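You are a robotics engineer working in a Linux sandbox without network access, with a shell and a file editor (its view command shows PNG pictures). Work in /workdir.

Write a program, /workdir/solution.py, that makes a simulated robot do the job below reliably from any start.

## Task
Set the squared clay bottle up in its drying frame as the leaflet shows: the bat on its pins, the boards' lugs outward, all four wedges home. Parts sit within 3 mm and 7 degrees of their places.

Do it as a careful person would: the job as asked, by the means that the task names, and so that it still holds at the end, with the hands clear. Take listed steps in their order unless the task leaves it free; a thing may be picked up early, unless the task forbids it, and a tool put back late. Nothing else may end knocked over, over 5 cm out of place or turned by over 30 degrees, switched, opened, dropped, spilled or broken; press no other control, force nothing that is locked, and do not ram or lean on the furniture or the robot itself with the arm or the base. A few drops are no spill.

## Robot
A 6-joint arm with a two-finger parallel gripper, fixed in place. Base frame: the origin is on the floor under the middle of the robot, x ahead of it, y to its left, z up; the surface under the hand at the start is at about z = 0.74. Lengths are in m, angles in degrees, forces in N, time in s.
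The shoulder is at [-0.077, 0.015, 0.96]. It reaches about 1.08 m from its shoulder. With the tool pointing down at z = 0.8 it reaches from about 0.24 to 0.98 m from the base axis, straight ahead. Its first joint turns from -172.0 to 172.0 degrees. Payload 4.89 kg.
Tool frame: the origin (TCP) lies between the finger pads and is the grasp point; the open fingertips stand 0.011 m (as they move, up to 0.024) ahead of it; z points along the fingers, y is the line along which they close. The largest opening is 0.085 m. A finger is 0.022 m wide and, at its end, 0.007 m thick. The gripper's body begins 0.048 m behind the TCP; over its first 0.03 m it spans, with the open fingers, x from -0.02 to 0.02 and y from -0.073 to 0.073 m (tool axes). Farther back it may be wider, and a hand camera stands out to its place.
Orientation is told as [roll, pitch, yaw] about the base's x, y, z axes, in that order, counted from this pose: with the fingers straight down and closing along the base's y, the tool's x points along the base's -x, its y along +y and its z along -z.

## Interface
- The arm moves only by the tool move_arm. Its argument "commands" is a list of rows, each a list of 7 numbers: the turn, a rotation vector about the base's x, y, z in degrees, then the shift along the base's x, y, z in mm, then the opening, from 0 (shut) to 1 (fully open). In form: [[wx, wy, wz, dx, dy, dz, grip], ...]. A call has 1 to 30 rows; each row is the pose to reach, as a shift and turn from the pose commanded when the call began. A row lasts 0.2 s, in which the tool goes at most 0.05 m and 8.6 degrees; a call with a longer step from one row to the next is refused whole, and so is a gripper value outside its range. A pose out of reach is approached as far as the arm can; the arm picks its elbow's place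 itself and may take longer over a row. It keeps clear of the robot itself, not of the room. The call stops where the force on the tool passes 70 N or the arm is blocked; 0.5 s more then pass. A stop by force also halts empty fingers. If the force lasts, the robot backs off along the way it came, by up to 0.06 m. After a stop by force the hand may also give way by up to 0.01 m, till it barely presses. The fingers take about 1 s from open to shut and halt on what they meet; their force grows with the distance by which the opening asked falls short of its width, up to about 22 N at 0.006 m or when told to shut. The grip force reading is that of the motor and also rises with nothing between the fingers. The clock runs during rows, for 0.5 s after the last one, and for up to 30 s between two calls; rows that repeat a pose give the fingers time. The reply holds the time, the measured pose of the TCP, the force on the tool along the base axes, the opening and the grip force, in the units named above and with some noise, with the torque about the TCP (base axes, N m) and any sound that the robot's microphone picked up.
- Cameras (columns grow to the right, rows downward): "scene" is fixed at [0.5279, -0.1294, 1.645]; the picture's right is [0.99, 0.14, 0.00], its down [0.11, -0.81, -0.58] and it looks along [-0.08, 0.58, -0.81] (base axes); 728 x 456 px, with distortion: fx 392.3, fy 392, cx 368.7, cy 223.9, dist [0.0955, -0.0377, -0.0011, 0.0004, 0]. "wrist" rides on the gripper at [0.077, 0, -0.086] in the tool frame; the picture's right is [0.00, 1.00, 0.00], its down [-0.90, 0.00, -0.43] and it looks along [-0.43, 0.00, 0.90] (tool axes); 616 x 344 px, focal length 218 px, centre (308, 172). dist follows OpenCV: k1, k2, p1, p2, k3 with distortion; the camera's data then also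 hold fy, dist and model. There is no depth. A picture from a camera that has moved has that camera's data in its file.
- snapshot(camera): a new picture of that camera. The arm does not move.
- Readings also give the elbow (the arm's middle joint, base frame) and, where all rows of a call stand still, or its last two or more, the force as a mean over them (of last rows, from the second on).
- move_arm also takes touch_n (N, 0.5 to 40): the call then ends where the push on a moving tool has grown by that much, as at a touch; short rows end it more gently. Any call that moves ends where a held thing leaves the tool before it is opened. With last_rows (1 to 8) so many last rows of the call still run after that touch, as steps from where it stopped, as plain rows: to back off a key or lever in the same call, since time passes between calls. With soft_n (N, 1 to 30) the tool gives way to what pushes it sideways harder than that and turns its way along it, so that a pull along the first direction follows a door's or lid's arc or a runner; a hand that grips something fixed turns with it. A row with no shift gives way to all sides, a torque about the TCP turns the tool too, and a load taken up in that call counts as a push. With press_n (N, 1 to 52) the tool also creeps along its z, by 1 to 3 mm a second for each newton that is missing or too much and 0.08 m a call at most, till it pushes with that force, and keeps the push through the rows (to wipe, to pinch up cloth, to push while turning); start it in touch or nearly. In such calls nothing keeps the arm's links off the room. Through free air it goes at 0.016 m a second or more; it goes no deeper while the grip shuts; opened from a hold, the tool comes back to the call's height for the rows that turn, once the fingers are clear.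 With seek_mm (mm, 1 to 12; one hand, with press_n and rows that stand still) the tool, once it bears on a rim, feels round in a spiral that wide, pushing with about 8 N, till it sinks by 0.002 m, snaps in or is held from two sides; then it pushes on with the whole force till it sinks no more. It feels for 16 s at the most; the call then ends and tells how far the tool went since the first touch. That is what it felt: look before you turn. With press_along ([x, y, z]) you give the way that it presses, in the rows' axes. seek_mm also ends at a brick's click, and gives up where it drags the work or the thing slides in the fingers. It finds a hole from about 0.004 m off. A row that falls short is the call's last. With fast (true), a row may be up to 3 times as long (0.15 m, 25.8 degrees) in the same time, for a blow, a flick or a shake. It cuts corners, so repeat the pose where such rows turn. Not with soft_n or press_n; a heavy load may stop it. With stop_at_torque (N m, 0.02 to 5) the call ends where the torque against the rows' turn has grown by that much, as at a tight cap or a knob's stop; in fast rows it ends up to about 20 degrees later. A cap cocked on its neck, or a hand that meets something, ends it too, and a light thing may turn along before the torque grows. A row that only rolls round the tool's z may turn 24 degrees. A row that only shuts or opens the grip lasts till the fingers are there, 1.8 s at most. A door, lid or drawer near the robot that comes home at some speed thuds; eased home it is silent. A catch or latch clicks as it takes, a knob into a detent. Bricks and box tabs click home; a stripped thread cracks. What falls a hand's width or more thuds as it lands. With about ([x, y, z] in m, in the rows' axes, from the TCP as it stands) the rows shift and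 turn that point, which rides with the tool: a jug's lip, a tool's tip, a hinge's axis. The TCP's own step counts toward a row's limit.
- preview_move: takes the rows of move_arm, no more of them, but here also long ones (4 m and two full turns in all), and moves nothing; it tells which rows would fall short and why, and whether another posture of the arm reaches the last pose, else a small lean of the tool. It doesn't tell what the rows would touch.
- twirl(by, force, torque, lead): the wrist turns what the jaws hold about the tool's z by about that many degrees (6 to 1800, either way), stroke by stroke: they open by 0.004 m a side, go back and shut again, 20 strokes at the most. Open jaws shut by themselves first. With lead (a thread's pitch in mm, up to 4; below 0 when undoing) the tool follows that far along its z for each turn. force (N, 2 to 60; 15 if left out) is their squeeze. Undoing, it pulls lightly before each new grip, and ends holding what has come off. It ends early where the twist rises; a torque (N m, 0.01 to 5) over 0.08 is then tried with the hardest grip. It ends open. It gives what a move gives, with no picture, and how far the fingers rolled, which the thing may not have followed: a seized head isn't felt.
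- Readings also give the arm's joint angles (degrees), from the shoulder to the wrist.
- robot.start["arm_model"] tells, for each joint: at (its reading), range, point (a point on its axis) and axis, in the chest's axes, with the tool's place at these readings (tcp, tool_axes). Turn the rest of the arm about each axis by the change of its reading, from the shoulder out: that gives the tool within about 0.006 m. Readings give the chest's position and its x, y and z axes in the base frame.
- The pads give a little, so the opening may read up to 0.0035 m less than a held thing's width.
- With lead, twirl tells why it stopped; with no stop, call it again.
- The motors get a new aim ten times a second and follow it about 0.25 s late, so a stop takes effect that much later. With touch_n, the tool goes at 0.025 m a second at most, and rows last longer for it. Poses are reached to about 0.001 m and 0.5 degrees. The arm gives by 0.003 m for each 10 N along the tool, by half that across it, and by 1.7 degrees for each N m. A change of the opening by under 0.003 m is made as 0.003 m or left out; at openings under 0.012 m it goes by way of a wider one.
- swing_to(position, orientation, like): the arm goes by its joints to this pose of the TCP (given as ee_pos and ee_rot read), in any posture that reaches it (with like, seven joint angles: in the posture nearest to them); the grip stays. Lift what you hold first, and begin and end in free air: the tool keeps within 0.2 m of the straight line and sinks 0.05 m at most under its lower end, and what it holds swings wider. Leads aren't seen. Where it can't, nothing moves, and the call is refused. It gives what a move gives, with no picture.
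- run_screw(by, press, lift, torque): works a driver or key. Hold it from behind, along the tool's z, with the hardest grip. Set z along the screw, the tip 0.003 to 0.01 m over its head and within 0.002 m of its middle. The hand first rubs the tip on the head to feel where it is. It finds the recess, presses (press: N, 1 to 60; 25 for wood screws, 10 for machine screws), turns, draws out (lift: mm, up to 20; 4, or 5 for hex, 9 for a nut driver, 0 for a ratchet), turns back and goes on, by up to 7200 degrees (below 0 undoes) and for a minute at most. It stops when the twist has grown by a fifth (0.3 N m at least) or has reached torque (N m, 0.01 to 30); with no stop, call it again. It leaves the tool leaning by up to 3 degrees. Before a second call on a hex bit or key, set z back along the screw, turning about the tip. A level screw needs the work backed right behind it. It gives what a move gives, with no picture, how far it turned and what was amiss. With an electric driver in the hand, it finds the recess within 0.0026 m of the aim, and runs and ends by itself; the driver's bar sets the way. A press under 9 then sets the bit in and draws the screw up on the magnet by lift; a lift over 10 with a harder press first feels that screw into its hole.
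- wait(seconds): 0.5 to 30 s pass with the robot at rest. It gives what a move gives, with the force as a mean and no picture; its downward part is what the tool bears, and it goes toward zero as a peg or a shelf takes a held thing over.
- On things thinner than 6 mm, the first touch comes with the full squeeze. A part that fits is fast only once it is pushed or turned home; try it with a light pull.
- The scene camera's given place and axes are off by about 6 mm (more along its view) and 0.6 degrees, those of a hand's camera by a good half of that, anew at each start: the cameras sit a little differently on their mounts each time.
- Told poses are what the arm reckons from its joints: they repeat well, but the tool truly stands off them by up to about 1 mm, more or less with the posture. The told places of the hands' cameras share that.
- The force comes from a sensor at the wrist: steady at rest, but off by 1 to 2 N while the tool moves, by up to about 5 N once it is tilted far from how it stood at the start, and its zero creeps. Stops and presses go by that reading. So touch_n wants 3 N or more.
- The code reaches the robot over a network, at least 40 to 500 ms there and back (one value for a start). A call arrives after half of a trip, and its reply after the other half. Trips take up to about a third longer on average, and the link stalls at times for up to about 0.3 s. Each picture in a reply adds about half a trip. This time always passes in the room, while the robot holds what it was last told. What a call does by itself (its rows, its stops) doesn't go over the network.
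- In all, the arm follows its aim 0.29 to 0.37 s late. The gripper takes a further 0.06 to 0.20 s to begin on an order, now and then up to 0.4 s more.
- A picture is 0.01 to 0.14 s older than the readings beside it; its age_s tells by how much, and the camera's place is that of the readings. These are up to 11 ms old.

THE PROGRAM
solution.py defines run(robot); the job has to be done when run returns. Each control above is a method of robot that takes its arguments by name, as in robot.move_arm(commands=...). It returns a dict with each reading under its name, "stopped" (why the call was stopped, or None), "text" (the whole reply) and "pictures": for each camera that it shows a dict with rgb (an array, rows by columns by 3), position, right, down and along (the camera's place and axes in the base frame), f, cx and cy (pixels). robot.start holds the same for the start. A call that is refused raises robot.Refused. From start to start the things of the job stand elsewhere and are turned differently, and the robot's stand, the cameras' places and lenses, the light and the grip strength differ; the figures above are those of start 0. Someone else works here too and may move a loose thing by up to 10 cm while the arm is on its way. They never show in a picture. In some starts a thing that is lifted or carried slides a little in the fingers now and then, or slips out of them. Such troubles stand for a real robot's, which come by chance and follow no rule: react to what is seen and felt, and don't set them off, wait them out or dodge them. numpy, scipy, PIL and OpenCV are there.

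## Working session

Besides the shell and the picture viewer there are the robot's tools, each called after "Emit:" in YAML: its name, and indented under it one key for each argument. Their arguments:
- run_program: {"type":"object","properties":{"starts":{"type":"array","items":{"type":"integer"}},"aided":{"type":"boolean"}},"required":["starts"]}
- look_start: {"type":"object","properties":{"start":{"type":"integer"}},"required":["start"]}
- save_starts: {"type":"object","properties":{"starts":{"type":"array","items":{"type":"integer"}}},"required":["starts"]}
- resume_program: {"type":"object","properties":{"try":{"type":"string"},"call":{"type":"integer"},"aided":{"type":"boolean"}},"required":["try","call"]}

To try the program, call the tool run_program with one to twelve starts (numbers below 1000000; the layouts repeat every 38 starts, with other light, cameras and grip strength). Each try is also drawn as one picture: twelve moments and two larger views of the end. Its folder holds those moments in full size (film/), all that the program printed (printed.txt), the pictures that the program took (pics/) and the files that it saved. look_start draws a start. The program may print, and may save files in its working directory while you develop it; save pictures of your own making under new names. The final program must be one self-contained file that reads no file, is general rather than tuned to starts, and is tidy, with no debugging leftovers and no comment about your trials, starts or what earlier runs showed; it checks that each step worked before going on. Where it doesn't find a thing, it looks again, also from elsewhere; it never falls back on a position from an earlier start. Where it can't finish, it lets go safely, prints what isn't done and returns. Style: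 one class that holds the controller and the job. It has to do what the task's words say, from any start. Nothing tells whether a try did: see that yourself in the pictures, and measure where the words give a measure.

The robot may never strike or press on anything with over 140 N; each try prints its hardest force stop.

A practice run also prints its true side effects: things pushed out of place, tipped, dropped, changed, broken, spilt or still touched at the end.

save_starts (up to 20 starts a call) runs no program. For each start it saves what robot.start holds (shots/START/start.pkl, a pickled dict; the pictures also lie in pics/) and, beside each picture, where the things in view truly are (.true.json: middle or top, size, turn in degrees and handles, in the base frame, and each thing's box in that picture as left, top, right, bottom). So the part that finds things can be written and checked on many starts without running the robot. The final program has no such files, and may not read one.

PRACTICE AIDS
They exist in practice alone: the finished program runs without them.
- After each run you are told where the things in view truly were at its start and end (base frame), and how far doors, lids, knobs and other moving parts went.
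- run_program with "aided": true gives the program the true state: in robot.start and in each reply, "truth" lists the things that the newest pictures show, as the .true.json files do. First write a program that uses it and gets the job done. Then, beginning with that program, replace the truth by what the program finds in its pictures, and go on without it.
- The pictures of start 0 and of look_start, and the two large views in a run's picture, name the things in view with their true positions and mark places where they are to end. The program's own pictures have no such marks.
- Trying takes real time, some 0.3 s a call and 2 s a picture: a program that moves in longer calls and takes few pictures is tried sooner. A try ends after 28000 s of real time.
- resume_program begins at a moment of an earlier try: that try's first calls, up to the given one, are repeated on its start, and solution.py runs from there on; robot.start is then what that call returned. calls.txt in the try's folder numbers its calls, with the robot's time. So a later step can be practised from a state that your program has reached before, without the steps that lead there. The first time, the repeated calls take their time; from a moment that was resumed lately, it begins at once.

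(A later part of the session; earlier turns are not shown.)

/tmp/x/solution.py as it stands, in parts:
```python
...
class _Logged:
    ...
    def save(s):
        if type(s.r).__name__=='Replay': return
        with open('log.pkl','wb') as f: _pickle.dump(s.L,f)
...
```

Emit:
run_program:
  starts: [3031,3032,3033,3034,3035,3036]

```text
start 3031: the program ran to its end; ended at 1225 s after 556 calls; force stops 0; side effects: none; picture: runs/041_start3031/film.png
truly, at the start (base frame, m): slotted bat middle [0.411, 0.694, 0.783], turned -13.0 degrees; squared clay bottle middle [0.415, 0.354, 0.815], turned -59.0 degrees; wooden collar middle [0.6, 0.341, 0.748], turned 133.0 degrees; drying board middle [0.874, 0.376, 0.746], turned -28.0 degrees; drying board middle [0.908, 0.284, 0.749], turned 158.0 degrees; drying board middle [0.642, 0.534, 0.746], turned -63.0 degrees; drying board middle [0.857, 0.158, 0.746], turned -69.0 degrees; red wedge middle [0.139, 0.693, 0.777], turned -16.0 degrees; red wedge middle [0.152, 0.739, 0.777], turned -16.0 degrees; red wedge middle [0.166, 0.785, 0.777], turned -16.0 degrees; red wedge middle [0.179, 0.831, 0.777], turned -16.0 degrees; board rack middle [0.76, 0.258, 0.753], turned -45.0 degrees
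truly, at the end (base frame, m): slotted bat middle [0.481, 0.48, 0.798], turned -45.0 degrees; squared clay bottle middle [0.481, 0.481, 0.887], turned 45.0 degrees; wooden collar middle [0.481, 0.48, 0.894], turned 136.0 degrees; drying board middle [0.455, 0.453, 0.852], turned -45.0 degrees; drying board middle [0.454, 0.507, 0.852], turned -135.0 degrees; drying board middle [0.507, 0.453, 0.852], turned 45.0 degrees; drying board middle [0.507, 0.507, 0.852], turned 135.0 degrees; red wedge middle [0.513, 0.512, 0.895], turned 136.0 degrees; red wedge middle [0.45, 0.448, 0.895], turned -45.0 degrees; red wedge middle [0.449, 0.512, 0.895], turned -135.0 degrees; red wedge middle [0.514, 0.449, 0.895], turned 45.0 degrees; bat rest middle [0.411, 0.694, 0.755], turned -38.0 degrees
The drying frame is set up.

start 3032: the program ran to its end; ended at 1396 s after 614 calls; force stops 0; side effects: none; picture: runs/041_start3032/film.png
truly, at the start (base frame, m): slotted bat middle [0.354, 0.724, 0.783], turned -27.0 degrees; squared clay bottle middle [0.685, 0.184, 0.815], turned 95.0 degrees; wooden collar middle [0.713, 0.579, 0.748], turned -2.0 degrees; drying board middle [0.848, 0.467, 0.746], turned 44.0 degrees; drying board middle [0.634, 0.327, 0.746], turned 124.0 degrees; drying board middle [0.402, 0.405, 0.746], turned -141.0 degrees; drying board middle [0.501, 0.375, 0.746], turned 135.0 degrees; red wedge middle [0.082, 0.768, 0.777], turned -49.0 degrees; red wedge middle [0.118, 0.799, 0.777], turned -49.0 degrees; red wedge middle [0.154, 0.83, 0.777], turned -49.0 degrees; red wedge middle [0.191, 0.861, 0.777], turned -49.0 degrees
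truly, at the end (base frame, m): slotted bat middle [0.48, 0.552, 0.798], turned -45.0 degrees; squared clay bottle middle [0.48, 0.552, 0.887], turned -135.0 degrees; wooden collar middle [0.481, 0.551, 0.894], turned 45.0 degrees; drying board middle [0.454, 0.525, 0.852], turned -46.0 degrees; drying board middle [0.507, 0.579, 0.852], turned 135.0 degrees; drying board middle [0.507, 0.525, 0.852], turned 45.0 degrees; drying board middle [0.454, 0.578, 0.852], turned -135.0 degrees; red wedge middle [0.449, 0.584, 0.895], turned -135.0 degrees; red wedge middle [0.449, 0.519, 0.895], turned -46.0 degrees; red wedge middle [0.513, 0.519, 0.895], turned 45.0 degrees; red wedge middle [0.513, 0.583, 0.895], turned 135.0 degrees; bat rest middle [0.354, 0.724, 0.755], turned -52.0 degrees
Trying again: the collar has been moved.
Trying again: a collar is not where it was.
The drying frame is set up.

start 3033: the program ran to its end; ended at 1291 s after 600 calls; force stops 0; side effects: none; picture: runs/041_start3033/film.png
truly, at the start (base frame, m): slotted bat middle [0.262, 0.662, 0.783], turned -28.0 degrees; squared clay bottle middle [0.536, 0.392, 0.815], turned 41.0 degrees; wooden collar middle [0.748, 0.566, 0.748], turned -121.0 degrees; drying board middle [0.797, 0.207, 0.746], turned -51.0 degrees; drying board middle [0.543, 0.129, 0.746], turned 64.0 degrees; drying board middle [0.347, 0.338, 0.746], turned 49.0 degrees; drying board middle [0.554, 0.289, 0.746], turned -45.0 degrees; red wedge middle [0.116, 0.771, 0.777], turned -38.0 degrees; red wedge middle [0.146, 0.808, 0.777], turned -38.0 degrees; red wedge middle [0.175, 0.846, 0.777], turned -38.0 degrees; red wedge middle [0.204, 0.884, 0.777], turned -38.0 degrees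; board rack middle [0.725, 0.293, 0.753], turned -45.0 degrees
truly, at the end (base frame, m): slotted bat middle [0.445, 0.516, 0.798], turned -45.0 degrees; squared clay bottle middle [0.445, 0.516, 0.887], turned 135.0 degrees; wooden collar middle [0.445, 0.517, 0.894], turned -135.0 degrees; drying board middle [0.472, 0.49, 0.852], turned 45.0 degrees; drying board middle [0.472, 0.543, 0.852], turned 135.0 degrees; drying board middle [0.419, 0.543, 0.852], turned -135.0 degrees; drying board middle [0.419, 0.489, 0.852], turned -45.0 degrees; red wedge middle [0.413, 0.549, 0.895], turned -135.0 degrees; red wedge middle [0.413, 0.484, 0.895], turned -45.0 degrees; red wedge middle [0.477, 0.485, 0.895], turned 45.0 degrees; red wedge middle [0.476, 0.549, 0.895], turned 136.0 degrees; leaflet middle [0.546, 0.816, 0.873], turned -44.0 degrees; bat rest middle [0.262, 0.662, 0.755], turned -53.0 degrees
Trying again: the board slipped out of the fingers.
Trying again: the board slipped out of the fingers.
The drying frame is set up.

start 3034: the program ran to its end; ended at 1329 s after 574 calls; force stops 0; side effects: none; picture: runs/041_start3034/film.png
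truly, at the start (base frame, m): slotted bat middle [0.4, 0.607, 0.783], turned -38.0 degrees; squared clay bottle middle [0.537, 0.201, 0.815], turned 31.0 degrees; wooden collar middle [0.636, 0.332, 0.748], turned 161.0 degrees; drying board middle [0.754, 0.411, 0.752], turned 129.0 degrees; drying board middle [0.901, 0.29, 0.746], turned -26.0 degrees; drying board middle [0.766, 0.013, 0.746], turned -81.0 degrees; drying board middle [0.832, 0.107, 0.746], turned 124.0 degrees; red wedge middle [0.129, 0.655, 0.777], turned -44.0 degrees; red wedge middle [0.162, 0.69, 0.777], turned -44.0 degrees; red wedge middle [0.195, 0.724, 0.777], turned -44.0 degrees; red wedge middle [0.228, 0.759, 0.777], turned -44.0 degrees; board rack middle [0.731, 0.117, 0.753], turned -46.0 degrees
truly, at the end (base frame, m): slotted bat middle [0.482, 0.41, 0.798], turned -45.0 degrees; squared clay bottle middle [0.481, 0.41, 0.887], turned 135.0 degrees; wooden collar middle [0.483, 0.41, 0.894], turned -135.0 degrees; drying board middle [0.455, 0.436, 0.852], turned -135.0 degrees; drying board middle [0.509, 0.436, 0.852], turned 135.0 degrees; drying board middle [0.455, 0.383, 0.852], turned -45.0 degrees; drying board middle [0.509, 0.383, 0.852], turned 45.0 degrees; red wedge middle [0.45, 0.377, 0.895], turned -45.0 degrees; red wedge middle [0.515, 0.377, 0.895], turned 45.0 degrees; red wedge middle [0.515, 0.442, 0.895], turned 135.0 degrees; red wedge middle [0.451, 0.443, 0.895], turned -135.0 degrees; bat rest middle [0.4, 0.607, 0.755], turned -63.0 degrees
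Trying again: the board slipped out of the fingers.
The drying frame is set up.

start 3035: the program ran to its end; ended at 1154 s after 531 calls; force stops 0; side effects: none; picture: runs/041_start3035/film.png
truly, at the start (base frame, m): slotted bat middle [0.296, 0.752, 0.783], turned -18.0 degrees; squared clay bottle middle [0.351, 0.286, 0.815], turned -104.0 degrees; wooden collar middle [0.566, 0.548, 0.748], turned -133.0 degrees; drying board middle [0.73, 0.48, 0.746], turned -102.0 degrees; drying board middle [0.613, 0.119, 0.746], turned 121.0 degrees; drying board middle [0.464, 0.226, 0.746], turned 7.0 degrees; drying board middle [0.61, 0.406, 0.746], turned -34.0 degrees; red wedge middle [0.037, 0.796, 0.777], turned -55.0 degrees; red wedge middle [0.076, 0.823, 0.777], turned -55.0 degrees; red wedge middle [0.116, 0.85, 0.777], turned -55.0 degrees; red wedge middle [0.155, 0.878, 0.777], turned -55.0 degrees; wedge rack middle [0.101, 0.84, 0.762], turned -55.0 degrees
truly, at the end (base frame, m): slotted bat middle [0.374, 0.516, 0.798], turned -45.0 degrees; squared clay bottle middle [0.374, 0.516, 0.887], turned 44.0 degrees; wooden collar middle [0.375, 0.516, 0.894], turned -45.0 degrees; drying board middle [0.347, 0.542, 0.852], turned -136.0 degrees; drying board middle [0.347, 0.489, 0.852], turned -45.0 degrees; drying board middle [0.401, 0.543, 0.852], turned 134.0 degrees; drying board middle [0.401, 0.49, 0.852], turned 45.0 degrees; red wedge middle [0.343, 0.484, 0.895], turned -45.0 degrees; red wedge middle [0.406, 0.484, 0.895], turned 45.0 degrees; red wedge middle [0.406, 0.549, 0.895], turned 135.0 degrees; red wedge middle [0.342, 0.548, 0.895], turned -135.0 degrees; bat rest middle [0.296, 0.753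, 0.755], turned -43.0 degrees
The drying frame is set up.

start 3036: the program ran to its end; ended at 1080 s after 523 calls; force stops 0; side effects: none; picture: runs/041_start3036/film.png
truly, at the start (base frame, m): slotted bat middle [0.271, 0.709, 0.783], turned 1.0 degrees; squared clay bottle middle [0.508, 0.358, 0.815], turned 29.0 degrees; wooden collar middle [0.603, 0.49, 0.748], turned -40.0 degrees; drying board middle [0.757, 0.249, 0.746], turned -48.0 degrees; drying board middle [0.616, 0.167, 0.746], turned -80.0 degrees; drying board middle [0.29, 0.373, 0.746], turned 31.0 degrees; drying board middle [0.5, 0.157, 0.746], turned 13.0 degrees; red wedge middle [0.047, 0.793, 0.777], turned -57.0 degrees; red wedge middle [0.087, 0.819, 0.777], turned -57.0 degrees; red wedge middle [0.127, 0.846, 0.777], turned -57.0 degrees; red wedge middle [0.167, 0.872, 0.777], turned -57.0 degrees; board rack middle [0.654, 0.293, 0.753], turned -45.0 degrees
truly, at the end (base frame, m): slotted bat middle [0.375, 0.517, 0.798], turned -45.0 degrees; squared clay bottle middle [0.374, 0.517, 0.887], turned 134.0 degrees; wooden collar middle [0.374, 0.517, 0.894], turned -45.0 degrees; drying board middle [0.401, 0.49, 0.852], turned 45.0 degrees; drying board middle [0.348, 0.544, 0.852], turned -136.0 degrees; drying board middle [0.401, 0.543, 0.852], turned 134.0 degrees; drying board middle [0.348, 0.49, 0.852], turned -46.0 degrees; red wedge middle [0.342, 0.548, 0.895], turned -135.0 degrees; red wedge middle [0.343, 0.485, 0.895], turned -45.0 degrees; red wedge middle [0.406, 0.485, 0.895], turned 45.0 degrees; red wedge middle [0.406, 0.549, 0.895], turned 135.0 degrees; bat rest middle [0.271, 0.709, 0.755], turned -24.0 degrees
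The drying frame is set up.
```

Emit:
run_program:
  starts: [3037,3038,3039,3040]

```text
start 3037: the program ran to its end; ended at 1234 s after 549 calls; force stops 0; side effects: none; picture: runs/042_start3037/film.png
truly, at the start (base frame, m): slotted bat middle [0.287, 0.648, 0.783], turned 0.0 degrees; squared clay bottle middle [0.388, 0.32, 0.815], turned 127.0 degrees; wooden collar middle [0.603, 0.504, 0.748], turned -131.0 degrees; drying board middle [0.374, 0.178, 0.746], turned -31.0 degrees; drying board middle [0.553, 0.298, 0.746], turned -37.0 degrees; drying board middle [0.769, 0.062, 0.749], turned -169.0 degrees; drying board middle [0.769, 0.393, 0.746], turned 50.0 degrees; red wedge middle [0.119, 0.752, 0.777], turned -33.0 degrees; red wedge middle [0.146, 0.792, 0.777], turned -33.0 degrees; red wedge middle [0.172, 0.832, 0.777], turned -33.0 degrees; red wedge middle [0.198, 0.872, 0.777], turned -33.0 degrees; wedge rack middle [0.162, 0.817, 0.762], turned -33.0 degrees
truly, at the end (base frame, m): slotted bat middle [0.411, 0.482, 0.798], turned -45.0 degrees; squared clay bottle middle [0.41, 0.482, 0.887], turned -135.0 degrees; wooden collar middle [0.412, 0.482, 0.894], turned -135.0 degrees; drying board middle [0.437, 0.455, 0.852], turned 45.0 degrees; drying board middle [0.437, 0.509, 0.852], turned 135.0 degrees; drying board middle [0.384, 0.508, 0.852], turned -135.0 degrees; drying board middle [0.384, 0.455, 0.852], turned -45.0 degrees; red wedge middle [0.379, 0.514, 0.895], turned -135.0 degrees; red wedge middle [0.379, 0.449, 0.895], turned -45.0 degrees; red wedge middle [0.443, 0.45, 0.895], turned 45.0 degrees; red wedge middle [0.443, 0.513, 0.895], turned 135.0 degrees; bat rest middle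 [0.287, 0.648, 0.755], turned -25.0 degrees
Trying again: the board slipped out of the fingers.
The drying frame is set up.

start 3038: the program ran to its end; ended at 1321 s after 613 calls; force stops 0; side effects: none; picture: runs/042_start3038/film.png
truly, at the start (base frame, m): slotted bat middle [0.348, 0.559, 0.783], turned -27.0 degrees; squared clay bottle middle [0.66, 0.299, 0.815], turned 81.0 degrees; wooden collar middle [0.751, 0.432, 0.748], turned 32.0 degrees; drying board middle [0.942, 0.177, 0.746], turned 12.0 degrees; drying board middle [0.633, 0.127, 0.746], turned 152.0 degrees; drying board middle [0.957, 0.408, 0.746], turned 98.0 degrees; drying board middle [0.441, 0.277, 0.746], turned 78.0 degrees; red wedge middle [0.215, 0.698, 0.777], turned -36.0 degrees; red wedge middle [0.243, 0.736, 0.777], turned -36.0 degrees; red wedge middle [0.271, 0.775, 0.777], turned -36.0 degrees; red wedge middle [0.3, 0.814, 0.777], turned -36.0 degrees; board rack middle [0.795, 0.223, 0.753], turned -45.0 degrees
truly, at the end (base frame, m): slotted bat middle [0.516, 0.446, 0.798], turned -45.0 degrees; squared clay bottle middle [0.516, 0.446, 0.887], turned 136.0 degrees; wooden collar middle [0.516, 0.446, 0.894], turned 46.0 degrees; drying board middle [0.543, 0.472, 0.852], turned 136.0 degrees; drying board middle [0.489, 0.473, 0.852], turned -134.0 degrees; drying board middle [0.543, 0.419, 0.852], turned 45.0 degrees; drying board middle [0.49, 0.419, 0.852], turned -45.0 degrees; red wedge middle [0.485, 0.413, 0.895], turned -45.0 degrees; red wedge middle [0.483, 0.477, 0.895], turned -134.0 degrees; red wedge middle [0.549, 0.414, 0.895], turned 46.0 degrees; red wedge middle [0.548, 0.478, 0.895], turned 136.0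 degrees; bat rest middle [0.348, 0.559, 0.755], turned -52.0 degrees
Trying again: the board slipped out of the fingers.
The drying frame is set up.

start 3039: the program ran to its end; ended at 1505 s after 653 calls; force stops 0; side effects: none; picture: runs/042_start3039/film.png
truly, at the start (base frame, m): slotted bat middle [0.384, 0.537, 0.783], turned -24.0 degrees; squared clay bottle middle [0.644, 0.383, 0.815], turned -168.0 degrees; wooden collar middle [0.439, 0.129, 0.748], turned 149.0 degrees; drying board middle [0.582, 0.024, 0.798], turned -36.0 degrees; drying board middle [0.543, 0.184, 0.753], turned 132.0 degrees; drying board middle [0.702, 0.028, 0.746], turned 77.0 degrees; drying board middle [0.926, 0.295, 0.746], turned -121.0 degrees; red wedge middle [0.113, 0.645, 0.777], turned -78.0 degrees; red wedge middle [0.159, 0.655, 0.777], turned -78.0 degrees; red wedge middle [0.206, 0.666, 0.777], turned -78.0 degrees; red wedge middle [0.253, 0.676, 0.777], turned -78.0 degrees; wedge rack middle [0.189, 0.662, 0.762], turned -78.0 degrees
truly, at the end (base frame, m): slotted bat middle [0.517, 0.375, 0.798], turned -45.0 degrees; squared clay bottle middle [0.516, 0.375, 0.887], turned 135.0 degrees; wooden collar middle [0.518, 0.375, 0.894], turned 135.0 degrees; drying board middle [0.543, 0.402, 0.852], turned 135.0 degrees; drying board middle [0.49, 0.348, 0.852], turned -45.0 degrees; drying board middle [0.543, 0.348, 0.852], turned 45.0 degrees; drying board middle [0.49, 0.402, 0.852], turned -135.0 degrees; red wedge middle [0.55, 0.407, 0.895], turned 135.0 degrees; red wedge middle [0.55, 0.342, 0.895], turned 44.0 degrees; red wedge middle [0.486, 0.342, 0.895], turned -45.0 degrees; red wedge middle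 [0.485, 0.408, 0.895], turned -135.0 degrees; bat rest middle [0.384, 0.537, 0.755], turned -49.0 degrees
Trying again: the board slipped out of the fingers.
The drying frame is set up.

start 3040: the program ran to its end; ended at 1206 s after 539 calls; force stops 0; side effects: none; picture: runs/042_start3040/film.png
truly, at the start (base frame, m): slotted bat middle [0.38, 0.681, 0.783], turned -13.0 degrees; squared clay bottle middle [0.48, 0.274, 0.815], turned 23.0 degrees; wooden collar middle [0.77, 0.573, 0.748], turned -178.0 degrees; drying board middle [0.688, 0.176, 0.757], turned -147.0 degrees; drying board middle [0.649, 0.11, 0.746], turned -68.0 degrees; drying board middle [0.54, 0.353, 0.746], turned -24.0 degrees; drying board middle [0.683, 0.4, 0.746], turned 72.0 degrees; red wedge middle [0.157, 0.774, 0.777], turned -51.0 degrees; red wedge middle [0.194, 0.804, 0.777], turned -51.0 degrees; red wedge middle [0.231, 0.835, 0.777], turned -51.0 degrees; red wedge middle [0.268, 0.865, 0.777], turned -51.0 degrees; board rack middle [0.795, 0.294, 0.753], turned -45.0 degrees
truly, at the end (base frame, m): slotted bat middle [0.516, 0.515, 0.798], turned -45.0 degrees; squared clay bottle middle [0.517, 0.516, 0.887], turned 135.0 degrees; wooden collar middle [0.515, 0.515, 0.894], turned -135.0 degrees; drying board middle [0.489, 0.489, 0.852], turned -45.0 degrees; drying board middle [0.543, 0.542, 0.852], turned 135.0 degrees; drying board middle [0.542, 0.489, 0.852], turned 45.0 degrees; drying board middle [0.49, 0.542, 0.852], turned -135.0 degrees; red wedge middle [0.483, 0.546, 0.895], turned -135.0 degrees; red wedge middle [0.483, 0.483, 0.895], turned -45.0 degrees; red wedge middle [0.548, 0.483, 0.895], turned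 45.0 degrees; red wedge middle [0.548, 0.547, 0.895], turned 135.0 degrees; bat rest middle [0.38, 0.681, 0.755], turned -38.0 degrees
Trying again: a board is not where it was.
The drying frame is set up.
```

Emit:
run_program:
  starts: [3041,3042,3043,3044]

```text
start 3041: the program ran to its end; ended at 1230 s after 554 calls; force stops 0; side effects: none; picture: runs/043_start3041/film.png
truly, at the start (base frame, m): slotted bat middle [0.341, 0.62, 0.783], turned 0.0 degrees; squared clay bottle middle [0.537, 0.35, 0.815], turned 25.0 degrees; wooden collar middle [0.686, 0.448, 0.748], turned 93.0 degrees; drying board middle [0.501, 0.197, 0.746], turned 108.0 degrees; drying board middle [0.776, 0.111, 0.746], turned 104.0 degrees; drying board middle [0.853, 0.403, 0.746], turned -180.0 degrees; drying board middle [0.923, 0.312, 0.746], turned -12.0 degrees; red wedge middle [0.115, 0.698, 0.777], turned -44.0 degrees; red wedge middle [0.148, 0.732, 0.777], turned -44.0 degrees; red wedge middle [0.182, 0.767, 0.777], turned -44.0 degrees; red wedge middle [0.215, 0.801, 0.777], turned -44.0 degrees; wedge rack middle [0.17, 0.754, 0.762], turned -44.0 degrees
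truly, at the end (base frame, m): slotted bat middle [0.446, 0.446, 0.798], turned -45.0 degrees; squared clay bottle middle [0.445, 0.446, 0.887], turned 135.0 degrees; wooden collar middle [0.445, 0.445, 0.894], turned 135.0 degrees; drying board middle [0.472, 0.472, 0.852], turned 135.0 degrees; drying board middle [0.419, 0.472, 0.852], turned -135.0 degrees; drying board middle [0.472, 0.419, 0.852], turned 45.0 degrees; drying board middle [0.42, 0.419, 0.852], turned -45.0 degrees; red wedge middle [0.413, 0.477, 0.895], turned -135.0 degrees; red wedge middle [0.414, 0.413, 0.895], turned -45.0 degrees; red wedge middle [0.477, 0.413, 0.895], turned 45.0 degrees; red wedge middle [0.477, 0.477, 0.895], turned 135.0 degrees; bat rest middle [0.341, 0.62, 0.755], turned -25.0 degrees
The drying frame is set up.

start 3042: the program ran to its end; ended at 1500 s after 671 calls; force stops 0; side effects: none; picture: runs/043_start3042/film.png
truly, at the start (base frame, m): slotted bat middle [0.444, 0.658, 0.783], turned -10.0 degrees; squared clay bottle middle [0.622, 0.569, 0.815], turned 137.0 degrees; wooden collar middle [0.779, 0.446, 0.748], turned -65.0 degrees; drying board middle [0.575, 0.21, 0.746], turned 143.0 degrees; drying board middle [0.953, 0.213, 0.746], turned -63.0 degrees; drying board middle [0.579, 0.092, 0.746], turned -69.0 degrees; drying board middle [0.734, 0.196, 0.77], turned 45.0 degrees; red wedge middle [0.211, 0.757, 0.777], turned -65.0 degrees; red wedge middle [0.255, 0.778, 0.777], turned -65.0 degrees; red wedge middle [0.298, 0.798, 0.777], turned -65.0 degrees; red wedge middle [0.341, 0.819, 0.777], turned -65.0 degrees
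truly, at the end (base frame, m): slotted bat middle [0.516, 0.445, 0.798], turned -45.0 degrees; squared clay bottle middle [0.516, 0.445, 0.887], turned -134.0 degrees; wooden collar middle [0.517, 0.445, 0.894], turned -45.0 degrees; drying board middle [0.49, 0.472, 0.852], turned -134.0 degrees; drying board middle [0.49, 0.419, 0.852], turned -44.0 degrees; drying board middle [0.543, 0.472, 0.852], turned 135.0 degrees; drying board middle [0.543, 0.419, 0.852], turned 45.0 degrees; red wedge middle [0.485, 0.478, 0.895], turned -134.0 degrees; red wedge middle [0.486, 0.412, 0.895], turned -44.0 degrees; red wedge middle [0.549, 0.413, 0.895], turned 45.0 degrees; red wedge middle [0.549, 0.476, 0.895], turned 136.0 degrees; bat rest middle [0.444, 0.658, 0.755], turned -35.0 degrees
Trying again: the board slipped out of the fingers.
Trying again: the wedge slipped out of the fingers.
The drying frame is set up.

start 3043: the program ran to its end; ended at 1244 s after 529 calls; force stops 0; side effects: none; picture: runs/043_start3043/film.png
truly, at the start (base frame, m): slotted bat middle [0.319, 0.637, 0.783], turned -38.0 degrees; squared clay bottle middle [0.573, 0.289, 0.815], turned 32.0 degrees; wooden collar middle [0.737, 0.514, 0.748], turned 161.0 degrees; drying board middle [0.373, 0.306, 0.746], turned 143.0 degrees; drying board middle [0.488, 0.119, 0.746], turned 103.0 degrees; drying board middle [0.397, 0.112, 0.746], turned -162.0 degrees; drying board middle [0.673, 0.385, 0.798], turned -33.0 degrees; red wedge middle [0.091, 0.742, 0.777], turned -64.0 degrees; red wedge middle [0.134, 0.763, 0.777], turned -64.0 degrees; red wedge middle [0.177, 0.784, 0.777], turned -64.0 degrees; red wedge middle [0.22, 0.805, 0.777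], turned -64.0 degrees; board rack middle [0.725, 0.223, 0.753], turned -45.0 degrees
truly, at the end (base frame, m): slotted bat middle [0.446, 0.445, 0.798], turned -45.0 degrees; squared clay bottle middle [0.446, 0.445, 0.887], turned 135.0 degrees; wooden collar middle [0.447, 0.446, 0.894], turned -45.0 degrees; drying board middle [0.472, 0.419, 0.852], turned 45.0 degrees; drying board middle [0.419, 0.472, 0.852], turned -136.0 degrees; drying board middle [0.42, 0.419, 0.852], turned -45.0 degrees; drying board middle [0.472, 0.472, 0.852], turned 135.0 degrees; red wedge middle [0.479, 0.414, 0.895], turned 45.0 degrees; red wedge middle [0.479, 0.477, 0.895], turned 135.0 degrees; red wedge middle [0.415, 0.478, 0.895], turned -136.0 degrees; red wedge middle [0.415, 0.413, 0.895], turned -45.0 degrees; bat rest middle [0.319, 0.637, 0.755], turned -63.0 degrees; leaflet middle [0.556, 0.805, 0.873], turned -43.0 degrees
The drying frame is set up.

start 3044: the program ran to its end; ended at 1482 s after 673 calls; force stops 0; side effects: none; picture: runs/043_start3044/film.png
truly, at the start (base frame, m): slotted bat middle [0.357, 0.65, 0.783], turned -6.0 degrees; squared clay bottle middle [0.868, 0.339, 0.815], turned 9.0 degrees; wooden collar middle [0.721, 0.485, 0.748], turned -45.0 degrees; drying board middle [0.58, 0.07, 0.746], turned 80.0 degrees; drying board middle [0.854, 0.215, 0.798], turned -89.0 degrees; drying board middle [0.727, 0.061, 0.746], turned -62.0 degrees; drying board middle [0.536, 0.349, 0.746], turned 107.0 degrees; red wedge middle [0.13, 0.753, 0.777], turned -61.0 degrees; red wedge middle [0.172, 0.777, 0.777], turned -61.0 degrees; red wedge middle [0.214, 0.8, 0.777], turned -61.0 degrees; red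 wedge middle [0.255, 0.824, 0.777], turned -61.0 degrees; wedge rack middle [0.198, 0.792, 0.762], turned -61.0 degrees
truly, at the end (base frame, m): slotted bat middle [0.446, 0.446, 0.798], turned -45.0 degrees; squared clay bottle middle [0.446, 0.446, 0.887], turned 136.0 degrees; wooden collar middle [0.446, 0.445, 0.894], turned -45.0 degrees; drying board middle [0.42, 0.473, 0.852], turned -134.0 degrees; drying board middle [0.473, 0.473, 0.852], turned 136.0 degrees; drying board middle [0.42, 0.418, 0.852], turned -45.0 degrees; drying board middle [0.472, 0.419, 0.852], turned 45.0 degrees; red wedge middle [0.414, 0.478, 0.895], turned -134.0 degrees; red wedge middle [0.414, 0.413, 0.895], turned -45.0 degrees; red wedge middle [0.478, 0.414, 0.895], turned 46.0 degrees; red wedge middle [0.479, 0.477, 0.895], turned 136.0 degrees; bat rest middle [0.357, 0.65, 0.755], turned -31.0 degrees
Trying again: the board slipped out of the fingers.
Trying again: the board slipped out of the fingers.
Trying again: the wedge slipped out of the fingers.
The drying frame is set up.
```

```bash
cd /workdir && md5sum solution.py runs/04[0-3]_start*/solution.py runs/03[7-9]_start*/solution.py | cut -c1-32 | sort | uniq -c
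cat runs/03[7-9]_start*/printed.txt runs/04[0-3]_start*/printed.txt | sort | uniq -c
echo "tries with slips:"; grep -l slipped runs/03[7-9]_start*/printed.txt runs/04[0-3]_start*/printed.txt | wc -l
echo "tries with moved:"; grep -lE "moved|not where" runs/03[7-9]_start*/printed.txt runs/04[0-3]_start*/printed.txt
python - <<'E'
import glob
from PIL import Image, ImageDraw
tiles=[]
for s in range(3019,3045):
    d=glob.glob(f'runs/*_start{s}')[0]
    f=sorted(glob.glob(d+'/pics/*wrist.png'), key=lambda p:int(p.split('/')[-1].split('_')[0]))[-1]
    c=Image.open(f).convert('RGB').crop((198,0,418,220)).resize((260,260),Image.LANCZOS)
    ImageDraw.Draw(c).text((4,4),str(s),fill=(255,255,0))
    tiles.append(c)
W=Image.new('RGB',(7*260,4*260))
for i,t in enumerate(tiles): W.paste(t,((i%7)*260,(i//7)*260))
W.save('w/ends_039_043.png')
E
grep -nE "open\(|pickle|truth|\.load|import " solution.py | head -20; grep -c "^class " solution.py
```

```text
     39 a271d234ea03cd2fa0ab24a4395f42fb
     38 The drying frame is set up.
      1 Trying again: a board is not where it was.
      1 Trying again: a collar is not where it was.
      2 Trying again: the bat slipped out of the fingers.
     21 Trying again: the board slipped out of the fingers.
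      1 Trying again: the collar has been moved.
      5 Trying again: the wedge slipped out of the fingers.
tries with slips:
13
tries with moved:
runs/041_start3032/printed.txt
runs/042_start3040/printed.txt
9:from contextlib import suppress
10:from functools import lru_cache
11:from itertools import combinations, cycle, islice, product, takewhile
12:from types import SimpleNamespace as Record
14:import cv2
15:import numpy as np
16:from numpy.linalg import inv, norm
17:from scipy.optimize import least_squares
18:from scipy.spatial import ConvexHull
19:from scipy.spatial.transform import Rotation
1
```

View /workdir/w/ends_039_043.png

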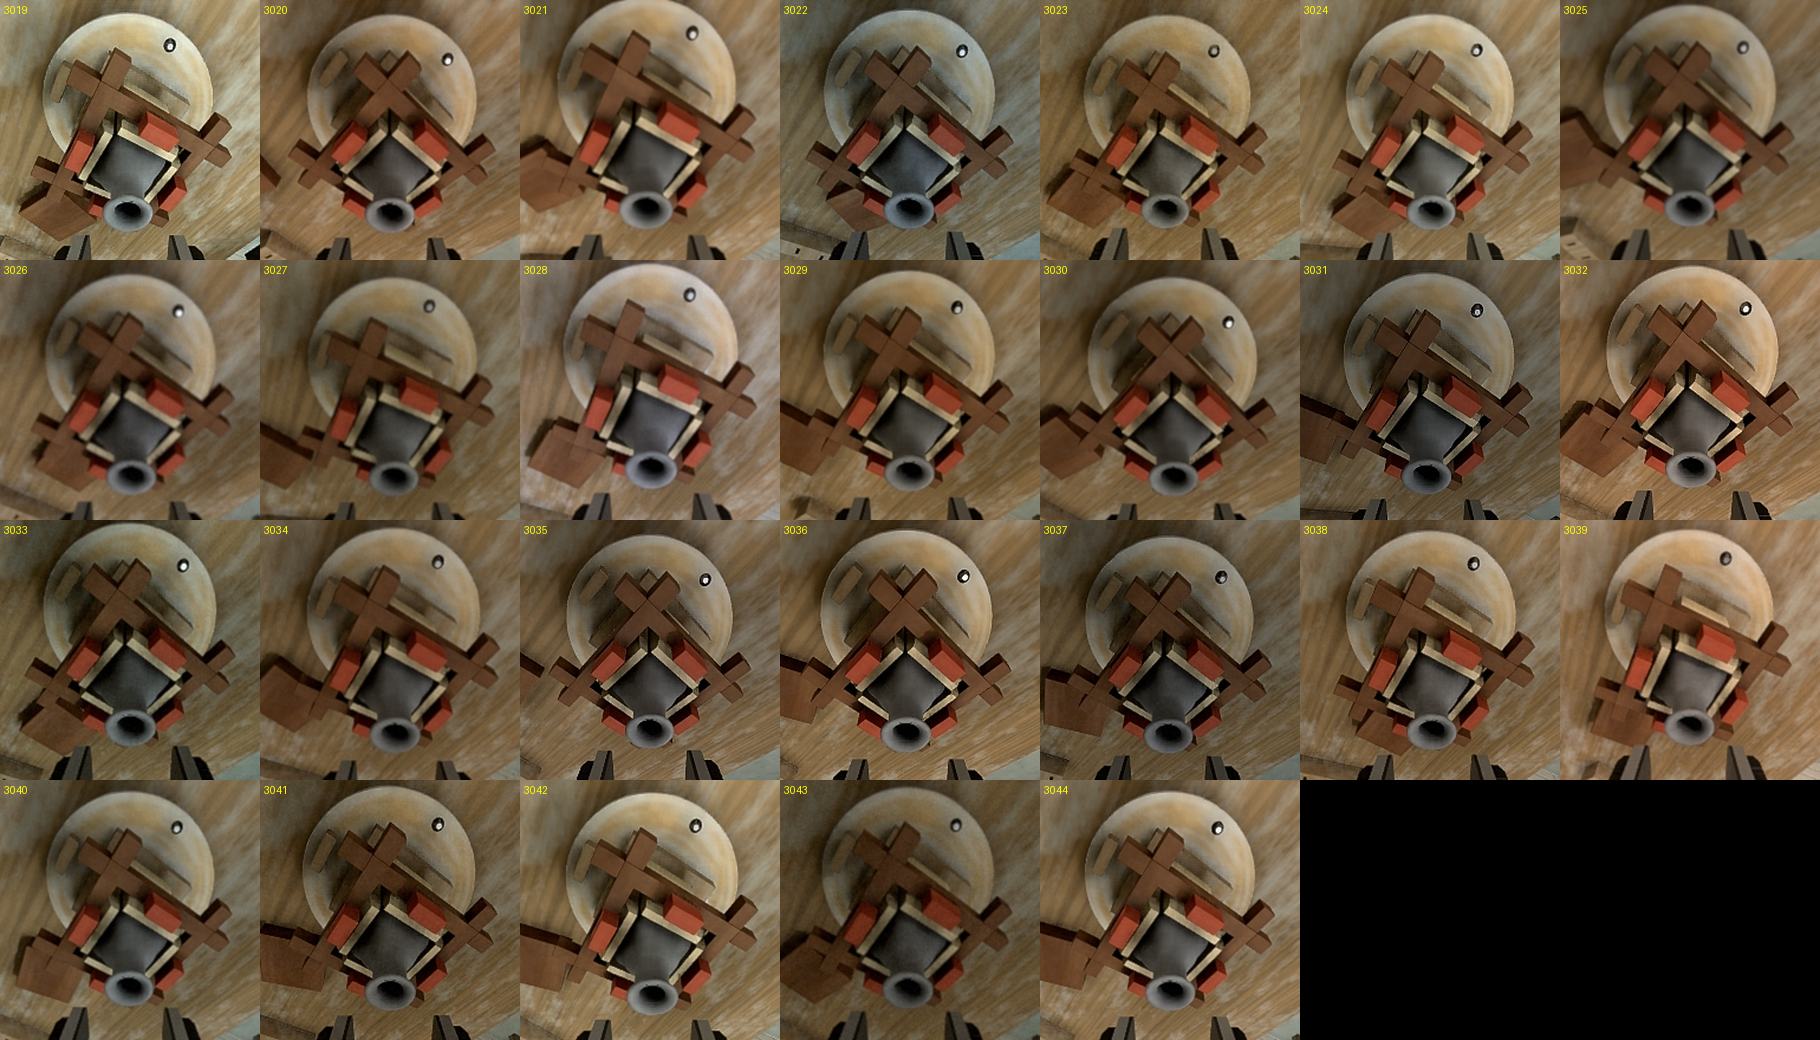

